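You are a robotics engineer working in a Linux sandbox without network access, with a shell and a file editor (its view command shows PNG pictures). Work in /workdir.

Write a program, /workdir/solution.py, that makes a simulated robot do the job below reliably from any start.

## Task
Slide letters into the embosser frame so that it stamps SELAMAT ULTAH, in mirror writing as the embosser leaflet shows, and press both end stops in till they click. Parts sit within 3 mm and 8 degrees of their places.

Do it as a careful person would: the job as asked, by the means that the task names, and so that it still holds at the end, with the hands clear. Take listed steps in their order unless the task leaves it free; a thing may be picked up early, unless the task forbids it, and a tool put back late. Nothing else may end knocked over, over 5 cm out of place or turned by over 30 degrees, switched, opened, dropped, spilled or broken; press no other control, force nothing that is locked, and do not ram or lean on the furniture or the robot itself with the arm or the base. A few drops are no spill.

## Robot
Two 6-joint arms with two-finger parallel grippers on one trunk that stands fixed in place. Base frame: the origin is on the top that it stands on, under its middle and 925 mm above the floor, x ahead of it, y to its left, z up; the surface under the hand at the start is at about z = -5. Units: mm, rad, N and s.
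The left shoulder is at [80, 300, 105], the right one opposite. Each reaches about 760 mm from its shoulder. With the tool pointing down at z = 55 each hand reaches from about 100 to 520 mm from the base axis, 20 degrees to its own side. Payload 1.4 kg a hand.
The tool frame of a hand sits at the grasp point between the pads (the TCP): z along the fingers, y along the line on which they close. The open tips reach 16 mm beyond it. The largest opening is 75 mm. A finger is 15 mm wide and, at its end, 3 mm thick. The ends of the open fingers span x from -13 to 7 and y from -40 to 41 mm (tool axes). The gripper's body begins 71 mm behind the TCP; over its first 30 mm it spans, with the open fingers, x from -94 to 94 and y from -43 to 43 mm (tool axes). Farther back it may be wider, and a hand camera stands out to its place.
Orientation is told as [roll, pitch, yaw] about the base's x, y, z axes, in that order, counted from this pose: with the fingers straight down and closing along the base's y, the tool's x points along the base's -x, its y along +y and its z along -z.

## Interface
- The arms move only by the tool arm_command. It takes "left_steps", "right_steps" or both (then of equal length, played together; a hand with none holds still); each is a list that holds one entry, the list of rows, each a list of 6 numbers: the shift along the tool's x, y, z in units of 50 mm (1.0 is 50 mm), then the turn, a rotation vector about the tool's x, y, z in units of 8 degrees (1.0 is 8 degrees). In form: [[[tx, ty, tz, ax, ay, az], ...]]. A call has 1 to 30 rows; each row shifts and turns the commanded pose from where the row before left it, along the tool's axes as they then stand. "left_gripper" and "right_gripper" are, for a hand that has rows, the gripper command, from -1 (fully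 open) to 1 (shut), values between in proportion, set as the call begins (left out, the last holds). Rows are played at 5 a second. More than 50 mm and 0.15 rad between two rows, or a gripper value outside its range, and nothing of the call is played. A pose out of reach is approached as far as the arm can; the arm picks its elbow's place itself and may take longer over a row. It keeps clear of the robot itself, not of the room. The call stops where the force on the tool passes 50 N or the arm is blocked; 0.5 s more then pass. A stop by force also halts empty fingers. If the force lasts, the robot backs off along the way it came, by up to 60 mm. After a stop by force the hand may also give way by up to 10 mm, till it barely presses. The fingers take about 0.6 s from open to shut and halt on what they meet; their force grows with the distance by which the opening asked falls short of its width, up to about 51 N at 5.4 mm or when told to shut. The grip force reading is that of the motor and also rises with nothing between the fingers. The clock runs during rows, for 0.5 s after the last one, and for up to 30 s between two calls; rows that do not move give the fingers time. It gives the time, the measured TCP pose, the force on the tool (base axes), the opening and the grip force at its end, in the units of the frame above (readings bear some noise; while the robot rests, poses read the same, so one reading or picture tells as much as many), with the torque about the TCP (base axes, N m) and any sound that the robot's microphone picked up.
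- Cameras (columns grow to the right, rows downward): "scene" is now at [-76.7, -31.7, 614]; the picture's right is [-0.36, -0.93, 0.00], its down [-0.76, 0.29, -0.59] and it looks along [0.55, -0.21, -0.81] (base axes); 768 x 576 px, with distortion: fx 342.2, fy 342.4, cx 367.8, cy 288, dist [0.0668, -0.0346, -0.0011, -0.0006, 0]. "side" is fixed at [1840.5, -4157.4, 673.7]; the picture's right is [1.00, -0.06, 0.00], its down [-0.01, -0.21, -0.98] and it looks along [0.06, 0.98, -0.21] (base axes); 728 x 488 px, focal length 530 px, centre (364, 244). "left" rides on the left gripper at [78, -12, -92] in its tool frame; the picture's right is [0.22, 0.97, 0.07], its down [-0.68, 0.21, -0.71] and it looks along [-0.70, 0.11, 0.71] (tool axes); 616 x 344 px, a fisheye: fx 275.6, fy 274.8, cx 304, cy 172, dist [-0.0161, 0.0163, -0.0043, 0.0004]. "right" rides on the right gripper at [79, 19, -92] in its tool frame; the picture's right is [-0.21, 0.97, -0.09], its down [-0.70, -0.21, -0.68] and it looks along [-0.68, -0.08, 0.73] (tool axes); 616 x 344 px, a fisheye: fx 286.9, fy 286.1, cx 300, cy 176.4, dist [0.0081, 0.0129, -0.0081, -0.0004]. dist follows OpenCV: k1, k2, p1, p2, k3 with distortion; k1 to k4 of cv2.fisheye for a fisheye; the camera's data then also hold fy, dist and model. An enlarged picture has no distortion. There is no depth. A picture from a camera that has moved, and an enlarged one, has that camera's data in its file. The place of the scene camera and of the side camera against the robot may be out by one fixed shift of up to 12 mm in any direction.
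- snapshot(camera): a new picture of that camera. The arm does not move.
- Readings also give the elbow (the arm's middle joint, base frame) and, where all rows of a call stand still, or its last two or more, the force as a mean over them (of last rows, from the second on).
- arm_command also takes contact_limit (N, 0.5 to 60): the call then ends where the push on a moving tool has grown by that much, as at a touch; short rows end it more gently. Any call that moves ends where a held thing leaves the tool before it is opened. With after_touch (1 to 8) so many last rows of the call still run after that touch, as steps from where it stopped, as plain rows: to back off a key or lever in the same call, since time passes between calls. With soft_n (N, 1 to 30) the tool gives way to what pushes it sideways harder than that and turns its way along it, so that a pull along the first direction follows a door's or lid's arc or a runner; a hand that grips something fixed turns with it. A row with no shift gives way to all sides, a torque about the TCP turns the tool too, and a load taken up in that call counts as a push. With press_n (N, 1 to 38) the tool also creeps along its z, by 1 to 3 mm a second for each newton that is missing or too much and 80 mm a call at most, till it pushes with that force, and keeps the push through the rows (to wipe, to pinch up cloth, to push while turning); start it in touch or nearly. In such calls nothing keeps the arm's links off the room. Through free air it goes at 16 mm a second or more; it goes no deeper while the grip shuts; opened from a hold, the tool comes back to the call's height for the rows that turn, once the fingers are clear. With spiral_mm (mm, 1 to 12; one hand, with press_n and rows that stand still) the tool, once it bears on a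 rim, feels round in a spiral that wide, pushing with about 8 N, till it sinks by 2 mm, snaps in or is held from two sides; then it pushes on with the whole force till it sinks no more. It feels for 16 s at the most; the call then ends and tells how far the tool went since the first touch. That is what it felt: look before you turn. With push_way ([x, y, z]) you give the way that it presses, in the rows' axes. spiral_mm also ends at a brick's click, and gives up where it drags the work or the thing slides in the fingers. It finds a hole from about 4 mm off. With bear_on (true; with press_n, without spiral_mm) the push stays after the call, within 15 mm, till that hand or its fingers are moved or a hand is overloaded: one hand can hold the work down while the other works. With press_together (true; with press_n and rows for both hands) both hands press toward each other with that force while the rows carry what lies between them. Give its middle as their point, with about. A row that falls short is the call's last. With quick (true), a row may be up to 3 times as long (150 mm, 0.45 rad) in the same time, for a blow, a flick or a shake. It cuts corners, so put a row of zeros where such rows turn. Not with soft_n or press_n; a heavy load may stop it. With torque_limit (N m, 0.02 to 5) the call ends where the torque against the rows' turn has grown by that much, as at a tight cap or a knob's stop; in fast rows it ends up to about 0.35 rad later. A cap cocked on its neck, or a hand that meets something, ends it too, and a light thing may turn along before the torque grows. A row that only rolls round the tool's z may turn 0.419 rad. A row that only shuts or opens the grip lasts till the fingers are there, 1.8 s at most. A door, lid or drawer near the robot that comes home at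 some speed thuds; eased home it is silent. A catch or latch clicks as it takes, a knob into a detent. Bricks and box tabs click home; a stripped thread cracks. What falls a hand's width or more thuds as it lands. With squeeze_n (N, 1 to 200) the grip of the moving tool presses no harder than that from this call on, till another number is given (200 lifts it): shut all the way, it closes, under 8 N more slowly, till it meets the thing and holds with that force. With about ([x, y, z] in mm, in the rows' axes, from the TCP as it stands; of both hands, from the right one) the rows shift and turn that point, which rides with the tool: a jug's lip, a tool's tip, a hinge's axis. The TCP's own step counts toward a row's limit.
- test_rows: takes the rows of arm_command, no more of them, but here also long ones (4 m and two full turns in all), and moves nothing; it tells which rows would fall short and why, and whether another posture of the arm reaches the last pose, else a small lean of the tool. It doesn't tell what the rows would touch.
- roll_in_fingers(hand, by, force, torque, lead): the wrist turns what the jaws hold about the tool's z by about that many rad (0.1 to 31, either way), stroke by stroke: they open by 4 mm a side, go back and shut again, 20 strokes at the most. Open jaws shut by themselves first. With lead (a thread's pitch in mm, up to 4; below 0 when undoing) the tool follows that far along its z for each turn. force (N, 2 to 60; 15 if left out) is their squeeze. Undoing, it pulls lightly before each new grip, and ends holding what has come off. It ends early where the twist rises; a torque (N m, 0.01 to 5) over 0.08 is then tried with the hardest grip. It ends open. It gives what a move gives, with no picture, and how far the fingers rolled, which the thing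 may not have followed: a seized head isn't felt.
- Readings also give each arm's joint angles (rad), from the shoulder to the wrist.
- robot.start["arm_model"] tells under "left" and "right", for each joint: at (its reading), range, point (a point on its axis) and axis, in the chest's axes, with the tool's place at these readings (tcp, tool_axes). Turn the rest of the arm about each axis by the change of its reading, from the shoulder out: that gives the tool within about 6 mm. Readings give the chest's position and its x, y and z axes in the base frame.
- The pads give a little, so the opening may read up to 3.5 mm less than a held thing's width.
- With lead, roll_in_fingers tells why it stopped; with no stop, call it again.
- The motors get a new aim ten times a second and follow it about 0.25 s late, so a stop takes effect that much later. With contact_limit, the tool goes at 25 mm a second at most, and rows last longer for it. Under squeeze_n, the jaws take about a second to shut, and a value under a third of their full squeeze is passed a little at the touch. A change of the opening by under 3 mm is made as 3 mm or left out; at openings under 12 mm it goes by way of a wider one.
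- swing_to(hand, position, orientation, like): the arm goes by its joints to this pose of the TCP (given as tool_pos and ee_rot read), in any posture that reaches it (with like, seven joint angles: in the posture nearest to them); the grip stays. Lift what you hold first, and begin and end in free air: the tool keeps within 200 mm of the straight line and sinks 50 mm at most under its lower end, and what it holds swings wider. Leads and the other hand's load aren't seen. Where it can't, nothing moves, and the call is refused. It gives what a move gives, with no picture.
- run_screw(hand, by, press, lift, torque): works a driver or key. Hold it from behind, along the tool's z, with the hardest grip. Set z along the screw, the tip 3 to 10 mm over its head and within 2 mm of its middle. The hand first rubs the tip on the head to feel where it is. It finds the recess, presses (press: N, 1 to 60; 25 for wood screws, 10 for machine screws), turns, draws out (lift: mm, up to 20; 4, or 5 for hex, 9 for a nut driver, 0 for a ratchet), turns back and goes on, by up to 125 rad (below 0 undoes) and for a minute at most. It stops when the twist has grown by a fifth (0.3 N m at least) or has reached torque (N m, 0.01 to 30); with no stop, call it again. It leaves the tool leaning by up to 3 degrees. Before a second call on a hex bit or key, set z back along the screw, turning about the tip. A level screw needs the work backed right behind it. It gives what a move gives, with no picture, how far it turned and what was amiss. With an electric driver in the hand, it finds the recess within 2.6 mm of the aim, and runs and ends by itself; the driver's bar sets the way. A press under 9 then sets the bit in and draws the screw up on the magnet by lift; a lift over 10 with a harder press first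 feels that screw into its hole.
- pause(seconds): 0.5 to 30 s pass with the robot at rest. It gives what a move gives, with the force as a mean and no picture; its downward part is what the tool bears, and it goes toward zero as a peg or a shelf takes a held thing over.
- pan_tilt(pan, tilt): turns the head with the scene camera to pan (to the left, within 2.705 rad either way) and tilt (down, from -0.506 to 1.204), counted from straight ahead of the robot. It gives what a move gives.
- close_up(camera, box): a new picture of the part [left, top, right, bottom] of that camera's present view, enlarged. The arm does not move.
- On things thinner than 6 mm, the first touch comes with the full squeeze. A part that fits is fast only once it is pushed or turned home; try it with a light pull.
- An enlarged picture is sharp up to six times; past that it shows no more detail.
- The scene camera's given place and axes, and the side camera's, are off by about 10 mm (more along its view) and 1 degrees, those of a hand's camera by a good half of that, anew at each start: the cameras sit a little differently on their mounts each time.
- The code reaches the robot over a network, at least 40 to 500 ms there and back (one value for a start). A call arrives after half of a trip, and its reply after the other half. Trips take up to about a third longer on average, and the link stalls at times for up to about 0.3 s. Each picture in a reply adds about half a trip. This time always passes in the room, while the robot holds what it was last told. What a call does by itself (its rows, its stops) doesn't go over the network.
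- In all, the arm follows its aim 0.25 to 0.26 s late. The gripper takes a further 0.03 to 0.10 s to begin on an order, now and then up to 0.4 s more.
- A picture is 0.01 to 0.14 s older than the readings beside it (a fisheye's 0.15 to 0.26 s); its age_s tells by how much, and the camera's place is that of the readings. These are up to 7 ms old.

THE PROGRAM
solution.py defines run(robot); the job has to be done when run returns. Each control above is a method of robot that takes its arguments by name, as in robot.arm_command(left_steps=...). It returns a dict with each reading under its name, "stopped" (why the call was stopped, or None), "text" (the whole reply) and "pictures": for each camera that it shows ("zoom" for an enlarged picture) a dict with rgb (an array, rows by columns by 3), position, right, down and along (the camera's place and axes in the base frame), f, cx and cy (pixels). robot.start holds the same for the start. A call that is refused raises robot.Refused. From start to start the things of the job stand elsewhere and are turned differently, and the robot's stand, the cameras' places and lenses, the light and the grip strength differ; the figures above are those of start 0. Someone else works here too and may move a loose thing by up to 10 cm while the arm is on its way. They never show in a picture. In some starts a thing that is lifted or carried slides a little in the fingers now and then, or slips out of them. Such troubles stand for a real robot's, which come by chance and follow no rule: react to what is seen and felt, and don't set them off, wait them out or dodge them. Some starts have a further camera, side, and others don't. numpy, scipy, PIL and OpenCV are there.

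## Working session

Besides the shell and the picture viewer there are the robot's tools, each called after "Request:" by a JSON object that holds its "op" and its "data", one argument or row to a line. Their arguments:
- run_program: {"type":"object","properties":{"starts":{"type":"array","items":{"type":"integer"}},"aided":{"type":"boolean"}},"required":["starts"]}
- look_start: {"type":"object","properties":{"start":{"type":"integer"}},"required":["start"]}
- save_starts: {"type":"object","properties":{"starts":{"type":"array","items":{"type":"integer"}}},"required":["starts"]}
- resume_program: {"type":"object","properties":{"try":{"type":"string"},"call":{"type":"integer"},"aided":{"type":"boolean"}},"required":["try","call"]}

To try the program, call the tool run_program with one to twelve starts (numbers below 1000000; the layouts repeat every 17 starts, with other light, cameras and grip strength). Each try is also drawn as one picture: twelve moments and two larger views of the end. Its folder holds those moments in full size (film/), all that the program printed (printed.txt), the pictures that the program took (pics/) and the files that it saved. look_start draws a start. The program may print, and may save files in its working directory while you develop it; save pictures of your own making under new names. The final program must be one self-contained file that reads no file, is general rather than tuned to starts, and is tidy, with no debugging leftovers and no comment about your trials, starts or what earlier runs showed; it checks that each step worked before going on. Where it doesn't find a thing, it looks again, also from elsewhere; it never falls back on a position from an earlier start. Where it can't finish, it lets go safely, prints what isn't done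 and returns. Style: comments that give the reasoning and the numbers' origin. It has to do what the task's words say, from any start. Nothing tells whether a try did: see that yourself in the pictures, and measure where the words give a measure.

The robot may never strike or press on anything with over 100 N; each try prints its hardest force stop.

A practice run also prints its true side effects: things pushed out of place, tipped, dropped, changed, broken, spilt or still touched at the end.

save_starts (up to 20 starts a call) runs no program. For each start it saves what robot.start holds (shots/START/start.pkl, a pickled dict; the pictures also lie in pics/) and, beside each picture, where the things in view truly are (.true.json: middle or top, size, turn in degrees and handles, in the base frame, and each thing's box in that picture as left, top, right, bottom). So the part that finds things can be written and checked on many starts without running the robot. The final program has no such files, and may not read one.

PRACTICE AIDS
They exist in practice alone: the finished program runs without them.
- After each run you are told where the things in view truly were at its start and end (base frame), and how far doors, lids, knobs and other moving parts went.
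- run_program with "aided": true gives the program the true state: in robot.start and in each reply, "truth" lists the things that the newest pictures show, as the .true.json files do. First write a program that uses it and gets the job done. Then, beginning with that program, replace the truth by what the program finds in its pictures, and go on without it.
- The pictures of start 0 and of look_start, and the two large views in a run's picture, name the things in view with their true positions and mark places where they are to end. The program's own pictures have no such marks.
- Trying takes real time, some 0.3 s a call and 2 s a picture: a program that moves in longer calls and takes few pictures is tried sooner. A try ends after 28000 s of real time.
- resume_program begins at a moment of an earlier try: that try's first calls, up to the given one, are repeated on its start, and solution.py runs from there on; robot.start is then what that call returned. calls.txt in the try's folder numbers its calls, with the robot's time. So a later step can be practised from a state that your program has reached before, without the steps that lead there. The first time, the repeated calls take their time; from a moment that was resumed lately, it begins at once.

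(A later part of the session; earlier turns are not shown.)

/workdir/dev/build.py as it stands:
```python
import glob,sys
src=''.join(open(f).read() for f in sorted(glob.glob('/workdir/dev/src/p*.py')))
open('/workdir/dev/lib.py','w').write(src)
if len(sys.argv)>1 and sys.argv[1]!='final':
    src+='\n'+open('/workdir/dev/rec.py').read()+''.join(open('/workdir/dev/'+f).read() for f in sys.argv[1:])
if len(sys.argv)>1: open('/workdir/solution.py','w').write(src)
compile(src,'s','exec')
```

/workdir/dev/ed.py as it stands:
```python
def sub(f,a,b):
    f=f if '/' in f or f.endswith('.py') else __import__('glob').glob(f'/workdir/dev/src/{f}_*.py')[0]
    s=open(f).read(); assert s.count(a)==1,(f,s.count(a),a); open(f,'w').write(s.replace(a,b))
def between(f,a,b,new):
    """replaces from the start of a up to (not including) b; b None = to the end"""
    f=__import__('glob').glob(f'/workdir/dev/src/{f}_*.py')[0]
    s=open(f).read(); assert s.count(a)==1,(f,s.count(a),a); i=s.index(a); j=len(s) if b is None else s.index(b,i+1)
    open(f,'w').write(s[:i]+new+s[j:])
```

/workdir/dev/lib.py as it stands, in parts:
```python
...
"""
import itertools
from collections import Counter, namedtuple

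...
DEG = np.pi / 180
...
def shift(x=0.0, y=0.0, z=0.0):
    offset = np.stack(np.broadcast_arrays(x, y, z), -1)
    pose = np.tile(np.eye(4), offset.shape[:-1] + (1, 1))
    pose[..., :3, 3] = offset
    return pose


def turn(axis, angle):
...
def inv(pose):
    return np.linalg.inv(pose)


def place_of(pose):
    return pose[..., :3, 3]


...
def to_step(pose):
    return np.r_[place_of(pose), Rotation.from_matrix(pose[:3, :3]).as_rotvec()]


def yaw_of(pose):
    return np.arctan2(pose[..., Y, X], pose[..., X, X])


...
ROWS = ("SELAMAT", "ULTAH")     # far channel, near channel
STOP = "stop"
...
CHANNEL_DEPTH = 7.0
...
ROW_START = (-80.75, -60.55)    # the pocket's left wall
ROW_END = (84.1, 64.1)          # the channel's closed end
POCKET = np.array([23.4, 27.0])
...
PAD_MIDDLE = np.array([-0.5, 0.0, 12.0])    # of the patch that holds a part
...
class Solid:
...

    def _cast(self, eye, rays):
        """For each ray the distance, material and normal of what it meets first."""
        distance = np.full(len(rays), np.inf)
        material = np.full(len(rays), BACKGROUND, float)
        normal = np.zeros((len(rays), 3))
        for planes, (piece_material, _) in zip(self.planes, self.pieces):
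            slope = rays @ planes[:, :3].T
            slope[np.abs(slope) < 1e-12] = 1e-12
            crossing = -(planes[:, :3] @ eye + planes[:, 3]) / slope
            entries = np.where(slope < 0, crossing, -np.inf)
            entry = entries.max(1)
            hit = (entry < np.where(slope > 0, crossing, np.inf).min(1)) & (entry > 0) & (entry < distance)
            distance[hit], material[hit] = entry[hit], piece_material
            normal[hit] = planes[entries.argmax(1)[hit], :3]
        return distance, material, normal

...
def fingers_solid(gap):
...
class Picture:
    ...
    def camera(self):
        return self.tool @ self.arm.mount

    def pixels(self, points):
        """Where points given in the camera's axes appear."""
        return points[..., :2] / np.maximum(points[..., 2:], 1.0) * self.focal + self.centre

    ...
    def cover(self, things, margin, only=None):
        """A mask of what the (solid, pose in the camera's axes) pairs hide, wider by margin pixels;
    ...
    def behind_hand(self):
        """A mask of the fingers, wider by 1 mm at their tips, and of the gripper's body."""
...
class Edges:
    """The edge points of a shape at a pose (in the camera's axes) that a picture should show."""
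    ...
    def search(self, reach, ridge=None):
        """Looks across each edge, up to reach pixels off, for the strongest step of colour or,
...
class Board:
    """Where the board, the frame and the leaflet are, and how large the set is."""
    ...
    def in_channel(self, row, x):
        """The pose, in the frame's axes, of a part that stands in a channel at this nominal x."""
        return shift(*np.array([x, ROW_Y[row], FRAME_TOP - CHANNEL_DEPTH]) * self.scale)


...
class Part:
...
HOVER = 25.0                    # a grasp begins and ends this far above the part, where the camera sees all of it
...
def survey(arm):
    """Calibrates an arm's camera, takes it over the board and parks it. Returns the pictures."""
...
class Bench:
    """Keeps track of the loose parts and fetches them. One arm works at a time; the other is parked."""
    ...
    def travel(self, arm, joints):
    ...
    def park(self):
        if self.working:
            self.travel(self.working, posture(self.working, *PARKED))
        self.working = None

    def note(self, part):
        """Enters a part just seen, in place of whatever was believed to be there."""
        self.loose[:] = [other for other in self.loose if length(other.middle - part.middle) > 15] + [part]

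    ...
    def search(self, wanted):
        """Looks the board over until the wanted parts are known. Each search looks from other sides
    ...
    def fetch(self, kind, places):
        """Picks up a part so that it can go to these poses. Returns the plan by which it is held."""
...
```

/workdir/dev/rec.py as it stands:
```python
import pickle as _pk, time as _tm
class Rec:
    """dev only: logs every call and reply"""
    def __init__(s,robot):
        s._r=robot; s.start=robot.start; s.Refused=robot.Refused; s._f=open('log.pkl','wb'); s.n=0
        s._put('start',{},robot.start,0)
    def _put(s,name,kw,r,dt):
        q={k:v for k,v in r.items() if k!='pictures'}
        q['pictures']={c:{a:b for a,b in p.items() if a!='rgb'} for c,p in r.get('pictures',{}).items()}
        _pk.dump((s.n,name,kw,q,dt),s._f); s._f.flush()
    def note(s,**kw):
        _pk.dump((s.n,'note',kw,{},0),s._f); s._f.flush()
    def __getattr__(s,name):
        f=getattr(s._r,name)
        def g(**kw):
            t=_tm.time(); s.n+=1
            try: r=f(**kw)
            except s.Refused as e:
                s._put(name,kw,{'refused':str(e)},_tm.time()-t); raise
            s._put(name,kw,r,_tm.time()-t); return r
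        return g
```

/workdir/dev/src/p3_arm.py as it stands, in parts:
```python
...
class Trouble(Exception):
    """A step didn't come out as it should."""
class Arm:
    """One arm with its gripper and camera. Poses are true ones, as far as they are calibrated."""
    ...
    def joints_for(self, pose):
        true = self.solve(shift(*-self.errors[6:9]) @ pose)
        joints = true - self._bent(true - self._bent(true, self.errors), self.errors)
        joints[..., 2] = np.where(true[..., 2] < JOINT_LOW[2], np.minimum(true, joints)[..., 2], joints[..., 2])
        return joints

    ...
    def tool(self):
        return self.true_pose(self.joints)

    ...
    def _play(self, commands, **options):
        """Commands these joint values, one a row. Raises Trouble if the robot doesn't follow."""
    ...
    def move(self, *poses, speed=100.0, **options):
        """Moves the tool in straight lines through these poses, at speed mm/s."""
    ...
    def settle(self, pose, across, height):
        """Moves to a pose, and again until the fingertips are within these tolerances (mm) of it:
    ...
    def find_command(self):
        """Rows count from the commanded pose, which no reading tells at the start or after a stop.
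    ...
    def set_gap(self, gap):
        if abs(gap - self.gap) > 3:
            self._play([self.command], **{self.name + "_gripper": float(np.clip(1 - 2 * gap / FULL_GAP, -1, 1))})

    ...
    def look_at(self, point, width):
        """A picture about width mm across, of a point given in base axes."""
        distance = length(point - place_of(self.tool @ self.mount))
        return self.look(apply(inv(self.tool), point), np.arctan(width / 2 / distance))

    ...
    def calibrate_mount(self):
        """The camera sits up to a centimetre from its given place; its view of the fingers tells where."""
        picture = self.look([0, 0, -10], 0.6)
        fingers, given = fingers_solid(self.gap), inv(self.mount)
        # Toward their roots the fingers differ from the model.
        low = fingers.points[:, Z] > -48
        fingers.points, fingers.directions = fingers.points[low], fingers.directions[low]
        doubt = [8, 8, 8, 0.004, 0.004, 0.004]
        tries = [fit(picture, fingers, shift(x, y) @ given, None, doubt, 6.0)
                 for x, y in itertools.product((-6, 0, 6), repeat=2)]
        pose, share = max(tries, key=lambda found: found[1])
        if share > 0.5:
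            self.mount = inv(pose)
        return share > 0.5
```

```bash
cd /workdir/dev; python3 - <<'EOF'
from ed import *
sub('p1','''    def _cast(self''','''    def above(self, height):
        """The same solid, with only those of its edges whose z is greater than this."""
        upper, kept = copy.copy(self), self.points[:, Z] > height
        upper.points, upper.directions = self.points[kept], self.directions[kept]
        return upper

    def _cast(self''')
sub('p0','import itertools\n','import copy\nimport itertools\n')
sub('p3','''        fingers, given = fingers_solid(self.gap), inv(self.mount)
        # Toward their roots the fingers differ from the model.
        low = fingers.points[:, Z] > -48
        fingers.points, fingers.directions = fingers.points[low], fingers.directions[low]
''','''        # Toward their roots the fingers differ from the model.
        fingers, given = fingers_solid(self.gap).above(-48), inv(self.mount)
''')
EOF
cat > hooks.py <<'EOF'
# dev hooks: log what is seen
def _hook(robot):
    global LOG, fit, identify
    robot=Rec(robot); np.set_printoptions(precision=1,suppress=True,linewidth=200)
    lf=open('dev.txt','w')
    def LOG(*a): print(f'[{robot.n}]',*a,file=lf,flush=True)
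    look=Arm.look
    def look2(s,*a):
        p=look(s,*a); p.n=robot.n; robot.note(pic=s.name,joints=s.joints,gap=s.gap,errors=s.errors,mount=s.mount,colour=s.board_colour); return p
    Arm.look=look2
    fol=Arm.follow
    def fol2(s,path,*a,**k):
        j=s.joints; fol(s,path,*a,**k); robot.note(move=s.name,j0=j,path=np.array(path),joints=s.joints,bias=s.bias,db=s.dead_band,free=k.get('free',True),cmd=s.command)
    Arm.follow=fol2
    f0=fit
    def fit(p,shape,pose,*a):
        r=f0(p,shape,pose,*a)
        if not _hook.quiet: robot.note(fit=p.n,pixels=Edges(p,shape,r[0],a[0]).pixels.astype(np.float32),share=r[1],pose=r[0],guess=pose)
        return r
    _hook.quiet=False; i0=identify
    def identify(p,b,place,*a):
        _hook.quiet=True; r=i0(p,b,place,*a); _hook.quiet=False
        robot.note(fit=p.n,place=place,kind=r and r.kind,pose=r and r.pose,pixels=Edges(p,r.solid,inv(p.camera)@r.pose).pixels.astype(np.float32) if r else [])
        LOG('identify',place,*((r.kind,r.middle,round(yaw_of(r.pose)/DEG),round(r.pose[2,2],2)) if r else ('-',))); return r
    bi=Board.__init__
    def bi2(s,p,a):
        bi(s,p,a); robot.note(board={k:v for k,v in s.__dict__.items() if isinstance(v,(np.ndarray,float))})
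        LOG('board',to_step(s.seat)[:3],round(yaw_of(s.seat)/DEG,1),s.scale.round(3).tolist(),'leaflet',to_step(inv(s.middle)@s.leaflet)[1].round(),'corr',np.std([q.correction for q in p],0)/[1,1,1,DEG,DEG,DEG])
        for q in a: LOG(q.name,q.errors[:6]/DEG,q.errors[6:9])
    Board.__init__=bi2
    pk=Bench.pick
    def pk2(s,plan):
        LOG('pick',plan.part.kind,plan.arm.name,place_of(plan.tool),'tilt',round(-np.arcsin(plan.tool[2,0])/DEG),'cost',round(plan.cost,1),'to','frame' if plan.release is None else place_of(plan.release)); pk(s,plan); LOG('  gap',plan.arm.gap)
    Bench.pick=pk2
    ti=Trouble.__init__
    def ti2(s,*a): ti(s,*a); LOG('TROUBLE',*a)
    Trouble.__init__=ti2
    return robot
def S6(pose): return to_step(pose)/[1,1,1,DEG,DEG,DEG]
EOF
cat > x_ins.py <<'EOF'
def run(robot):
    robot=_hook(robot)
    arms=[Arm(robot,n) for n in('right','left')]
    board=Board([p for a in arms for p in survey(a)],arms)
    bench=Bench(board,arms); bench.search([*ROWS[0],*ROWS[1],STOP,STOP])
    seated=[]
    def sight(plan,inside):
        arm=plan.arm; p=arm.look([0,0,35],0.5); tool=inv(arm.mount); sol=plan.part.solid
        others=p.behind_hand()|p.cover([(q.solid,inv(p.camera)@q.pose) for q in seated],6)
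        pose,sh=fit(p,sol.above(8*board.scale[Z]) if inside else sol,tool@inv(plan.grip),p.behind_hand(),[2.5,.5,2.5,.015,.15,.015],4.,tool@shift(*PAD_MIDDLE))
        fr,sh2=fit(p,board.outline,inv(p.camera)@board.frame,others|p.cover([(sol,pose)],4),[2,2,2,.008,.008,.008],3.)
        LOG('  sight',round(sh,2),round(sh2,2),'slip',S6(plan.grip@arm.mount@pose),'frame',S6(inv(board.frame)@p.camera@fr),'rel',S6(inv(fr@target)@pose),'F',arm.reply[arm.name+'_ft_force'])
        return arm.mount@pose,p.camera@fr
    for row,word in enumerate(('SEL','U')):
        for i,k in enumerate((*word,STOP)):
            x0=ROW_START[row]+POCKET[X]/2
            pocket=board.in_channel(row,x0); home=pocket if k==STOP else board.in_channel(row,ROW_END[row]-10-20*i)
            plan=bench.fetch(k,[board.frame@pocket,board.frame@home]); arm=plan.arm; d=CHANNEL_DEPTH*board.scale[Z]
            lean=turn(X,-6*DEG)@turn(Y,-5*DEG); target=pocket
            bench.travel(arm,arm.joints_for(board.frame@pocket@shift(1.5,-2,d+9)@lean@plan.grip))
            held,frame=sight(plan,False); P=frame@pocket; G=inv(held); plan=plan._replace(grip=G)
            arm.settle(P@shift(1.5,-2,d+5)@lean@G,1.2,1.5); sight(plan,False)
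            arm.move(P@shift(1.5,-2,d-3)@lean@G,speed=30,free=False); sight(plan,True)
            arm.move(P@shift(-4,4,d-4)@lean@G,speed=20,free=False); sight(plan,True)
            arm.move(P@shift(-3,3,-2)@G,speed=20,free=False); sight(plan,True)
            arm.move(P@shift(0,0,-2)@G,speed=20,free=False); sight(plan,True)
            target=home
            if k==STOP:
                for f in 8,16,30:
                    arm._play([arm.command]*8,press_n=f); LOG([l for l in arm.reply['text'].split('\n') if not l.startswith(('left_','right_','chest','head'))],list(arm.reply)[:4]); sight(plan,True)
                    if 'click' in arm.reply['text']: break
                arm.command_known=False; arm.find_command(); sight(plan,True)
            else:
                arm.move(frame@home@shift(5,0,-1)@G,speed=40,free=False); sight(plan,True)
                arm.move(frame@home@shift(0,0,0)@G,speed=40,free=False); sight(plan,True)
            arm.set_gap(plan.part.size[Y]+8)
            arm.move(shift(z=HOVER)@arm.tool,speed=60,free=False)
            seated.append(Part(k,board.frame@home,board))
            p=arm.look_at(seated[-1].middle,150); cov=p.behind_hand()|p.cover([(q.solid,inv(p.camera)@q.pose) for q in seated],6)
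            fr,sh2=fit(p,board.outline,inv(p.camera)@board.frame,cov,[2,2,2,.008,.008,.008],3.)
            pose,sh=fit(p,plan.part.solid.above(8*board.scale[Z]),fr@home,p.behind_hand(),[3,1,2,.03,.03,.05],3.)
            LOG('  placed',round(sh,2),round(sh2,2),S6(inv(fr@home)@pose))
    bench.park()
EOF
python3 build.py hooks.py x_ins.py
```

```text
(no output)
```

Request:
{"op": "run_program", "data": {
  "starts": [0,13,23],
  "aided": true
}}

```text
start 0: the program crashed; ended at 643 s after 589 calls; force stops 0; side effects: em frame is still touched; em board was pushed out of place; picture: runs/010_start0/film.png
truly, at the start (base frame, mm): letter s tile middle [365.0, 113.0, 21.0], turned 98.0 degrees; letter e tile middle [179.0, -221.0, 21.0], turned -156.0 degrees; letter l tile middle [494.0, -303.0, 21.0], turned 20.0 degrees; letter a tile middle [323.0, 10.0, 21.0], turned -114.0 degrees; letter m tile middle [471.0, -45.0, 21.0], turned -31.0 degrees; letter a tile middle [205.0, -123.0, 21.0], turned 63.0 degrees; letter t tile middle [223.0, -277.0, 21.0], turned 178.0 degrees; letter u tile middle [273.0, 197.0, 21.0], turned -159.0 degrees; letter a tile middle [408.0, -390.0, 21.0], turned -45.0 degrees; letter l tile middle [483.0, -101.0, 21.0], turned -147.0 degrees; letter t tile middle [438.0, -140.0, 21.0], turned 156.0 degrees; letter h tile middle [437.0, -89.0, 21.0], turned 112.0 degrees; end stop middle [464.0, 71.0, 19.0], turned 126.0 degrees; end stop middle [382.0, 5.0, 19.0], turned 100.0 degrees; letter f tile middle [326.0, -348.0, 21.0], turned -89.0 degrees; embosser board middle [334.0, -122.0, 7.0], turned -89.0 degrees
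truly, at the end (base frame, mm): letter s tile middle [332.0, -174.0, 35.0], turned 91.0 degrees; letter e tile middle [184.0, -333.0, 21.0], turned -156.0 degrees; letter l tile middle [500.0, -416.0, 21.0], turned 20.0 degrees; letter a tile middle [372.0, -52.0, 21.0], turned -121.0 degrees; letter m tile middle [477.0, -158.0, 21.0], turned -31.0 degrees; letter a tile middle [211.0, -236.0, 21.0], turned 63.0 degrees; letter t tile middle [229.0, -390.0, 21.0], turned 177.0 degrees; letter u tile middle [279.0, 84.0, 21.0], turned -159.0 degrees; letter a tile middle [413.0, -503.0, 21.0], turned -45.0 degrees; letter l tile middle [489.0, -214.0, 21.0], turned -147.0 degrees; letter t tile middle [444.0, -253.0, 21.0], turned 156.0 degrees; letter h tile middle [443.0, -202.0, 21.0], turned 112.0 degrees; end stop middle [470.0, -42.0, 19.0], turned 126.0 degrees; end stop middle [387.0, -108.0, 19.0], turned 100.0 degrees; embosser frame middle [309.0, -237.0, 20.0], turned -89.0 degrees; embosser board middle [340.0, -235.0, 7.0], turned -89.0 degrees
Traceback (most recent call last):
  File "solution.py", line 1495, in run
    plan=bench.fetch(k,[board.frame@pocket,board.frame@home]); arm=plan.arm; d=CHANNEL_DEPTH*board.scale[Z]
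  File "solution.py", line 1370, in fetch
    self.pick(plan)
    ~~~~~~~~~^^^^^^
  File "solution.py", line 1471, in pk2
    LOG('pick',plan.part.kind,plan.arm.name,place_of(plan.tool),'tilt',round(-np.arcsin(plan.tool[2,0])/DEG),'cost',round(plan.cost,1),'to','frame' if plan.release is None else place_of(plan.release)); pk(s,plan); LOG('  gap',plan.arm.gap)
                                                                                                                                                                                                          ~~^^^^^^^^
  File "solution.py", line 1391, in pick
    arm.settle(plan.tool, 2.0, 1.0)
    ~~~~~~~~~~^^^^^^^^^^^^^^^^^^^^^
  File "solution.py", line 629, in settle
    raise Trouble(f"the {self.name} hand stays {length(off):.0f} mm off its aim")
<run_path>.Trouble: the right hand stays 8 mm off its aim

start 13: the program crashed; ended at 150 s after 95 calls; force stops 0; side effects: em s0 is still touched; picture: runs/010_start13/film.png
truly, at the start (base frame, mm): letter s tile middle [441.0, -61.0, 17.0], turned 75.0 degrees; letter e tile middle [495.0, -122.0, 17.0], turned -170.0 degrees; letter l tile middle [498.0, 344.0, 17.0], turned -121.0 degrees; letter a tile middle [486.0, -161.0, 17.0], turned 131.0 degrees; letter m tile middle [264.0, -187.0, 17.0], turned 107.0 degrees; letter a tile middle [440.0, 56.0, 17.0], turned -174.0 degrees; letter t tile middle [519.0, 190.0, 17.0], turned 166.0 degrees; letter u tile middle [272.0, 181.0, 17.0], turned -50.0 degrees; letter a tile middle [345.0, -68.0, 17.0], turned 73.0 degrees; letter l tile middle [505.0, -45.0, 17.0], turned 11.0 degrees; letter t tile middle [255.0, 43.0, 17.0], turned 80.0 degrees; letter h tile middle [325.0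, 327.0, 17.0], turned 114.0 degrees; end stop middle [423.0, -180.0, 15.0], turned 15.0 degrees; end stop middle [511.0, 133.0, 15.0], turned 47.0 degrees; letter k tile middle [391.0, 255.0, 17.0], turned -95.0 degrees; letter f tile middle [360.0, -129.0, 17.0], turned -95.0 degrees
truly, at the end (base frame, mm): letter s tile middle [378.0, 110.0, 31.0], turned 86.0 degrees; letter e tile middle [495.0, -122.0, 17.0], turned -170.0 degrees; letter l tile middle [497.0, 344.0, 17.0], turned -121.0 degrees; letter a tile middle [440.0, 56.0, 17.0], turned -174.0 degrees; letter t tile middle [519.0, 190.0, 17.0], turned 166.0 degrees; letter u tile middle [272.0, 182.0, 17.0], turned -50.0 degrees; letter a tile middle [345.0, -68.0, 17.0], turned 73.0 degrees; letter l tile middle [505.0, -45.0, 17.0], turned 11.0 degrees; letter t tile middle [255.0, 43.0, 17.0], turned 80.0 degrees; letter h tile middle [325.0, 327.0, 17.0], turned 114.0 degrees; end stop middle [511.0, 133.0, 15.0], turned 47.0 degrees; embosser frame middle [357.0, 65.0, 16.0], turned -94.0 degrees; embosser board middle [385.0, 62.0, 7.0], turned -95.0 degrees; letter k tile middle [391.0, 255.0, 17.0], turned -95.0 degrees; embosser leaflet middle [650.0, 75.0, 115.0], turned -93.0 degrees
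Traceback (most recent call last):
  File "solution.py", line 1499, in run
    arm.settle(P@shift(1.5,-2,d+5)@lean@G,1.2,1.5); sight(plan,False)
    ~~~~~~~~~~^^^^^^^^^^^^^^^^^^^^^^^^^^^^^^^^^^^^
  File "solution.py", line 629, in settle
    raise Trouble(f"the {self.name} hand stays {length(off):.0f} mm off its aim")
<run_path>.Trouble: the right hand stays 15 mm off its aim

start 23: the program crashed; ended at 263 s after 218 calls; force stops 0; side effects: em s2 is still touched; picture: runs/010_start23/film.png
truly, at the start (base frame, mm): letter s tile middle [298.0, -449.0, 17.0], turned 52.0 degrees; letter e tile middle [246.0, 51.0, 17.0], turned -172.0 degrees; letter l tile middle [384.0, -285.0, 17.0], turned -52.0 degrees; letter a tile middle [487.0, -315.0, 17.0], turned 163.0 degrees; letter m tile middle [515.0, -50.0, 17.0], turned 23.0 degrees; letter a tile middle [431.0, -215.0, 17.0], turned -19.0 degrees; letter t tile middle [261.0, -367.0, 17.0], turned 16.0 degrees; letter u tile middle [414.0, -42.0, 17.0], turned 10.0 degrees; letter a tile middle [216.0, -377.0, 17.0], turned 38.0 degrees; letter l tile middle [282.0, 142.0, 17.0], turned 82.0 degrees; letter t tile middle [430.0, -148.0, 17.0], turned -33.0 degrees; letter h tile middle [414.0, -107.0, 17.0], turned -33.0 degrees; end stop middle [505.0, 29.0, 15.0], turned 21.0 degrees; end stop middle [443.0, 130.0, 15.0], turned 25.0 degrees; letter f tile middle [351.0, -328.0, 17.0], turned -91.0 degrees; embosser frame middle [335.0, -115.0, 16.0], turned -91.0 degrees
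truly, at the end (base frame, mm): letter s tile middle [340.0, -193.0, 37.0], turned -88.0 degrees; letter e tile middle [362.0, -65.0, 37.0], turned -93.0 degrees; letter l tile middle [363.0, -50.0, 60.0], turned -91.0 degrees; letter a tile middle [488.0, -319.0, 17.0], turned 163.0 degrees; letter m tile middle [516.0, -54.0, 17.0], turned 23.0 degrees; letter a tile middle [432.0, -219.0, 17.0], turned -19.0 degrees; letter t tile middle [262.0, -371.0, 17.0], turned 16.0 degrees; letter u tile middle [415.0, -46.0, 17.0], turned 10.0 degrees; letter l tile middle [282.0, 138.0, 17.0], turned 82.0 degrees; letter t tile middle [430.0, -153.0, 17.0], turned -33.0 degrees; letter h tile middle [415.0, -111.0, 17.0], turned -33.0 degrees; end stop middle [505.0, 25.0, 15.0], turned 21.0 degrees; end stop middle [443.0, 126.0, 15.0], turned 25.0 degrees; embosser frame middle [336.0, -120.0, 21.0], turned -92.0 degrees; embosser board middle [366.0, -120.0, 4.0], turned -91.0 degrees; letter k tile middle [361.0, 92.0, 17.0], turned -91.0 degrees
Traceback (most recent call last):
  File "solution.py", line 1499, in run
    arm.settle(P@shift(1.5,-2,d+5)@lean@G,1.2,1.5); sight(plan,False)
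    ~~~~~~~~~~^^^^^^^^^^^^^^^^^^^^^^^^^^^^^^^^^^^^
  File "solution.py", line 629, in settle
    raise Trouble(f"the {self.name} hand stays {length(off):.0f} mm off its aim")
<run_path>.Trouble: the right hand stays 10 mm off its aim
```

```bash
cd /workdir; ls; ls dev dev/src runs; wc -l dev/src/*.py
```

```text
dev
pics
runs
shots
solution.py
start0
view
dev:
base0.py
build.py
ed.py
fit0.py
hooks.py
lib.py
logs.py
m1.pkl
m4.pkl
mod0.py
mont.py
off.py
old
ov.py
rec.py
src
t.py
t_cal.py
t_cal2.py
t_cal3.py
t_plan.py
t_play.py
t_spot.py
x_ins.py
x_play.py
x_rep.py
x_survey.py

dev/src:
p0_head.py
p1_geometry.py
p2_picture.py
p3_arm.py
p4_board.py
p5_parts.py
p6_plan.py
p7_job.py

runs:
002_start0
003_start0
004_start0
004_start13
004_start19
005_start11
005_start23
006_start0
006_start10
006_start13
006_start2
006_start21
006_start3
007_start0
007_start10
008_start0
008_start10
010_start0
010_start13
010_start23
   21 dev/src/p0_head.py
  274 dev/src/p1_geometry.py
  170 dev/src/p2_picture.py
  213 dev/src/p3_arm.py
  159 dev/src/p4_board.py
  157 dev/src/p5_parts.py
  242 dev/src/p6_plan.py
  180 dev/src/p7_job.py
 1416 total
```

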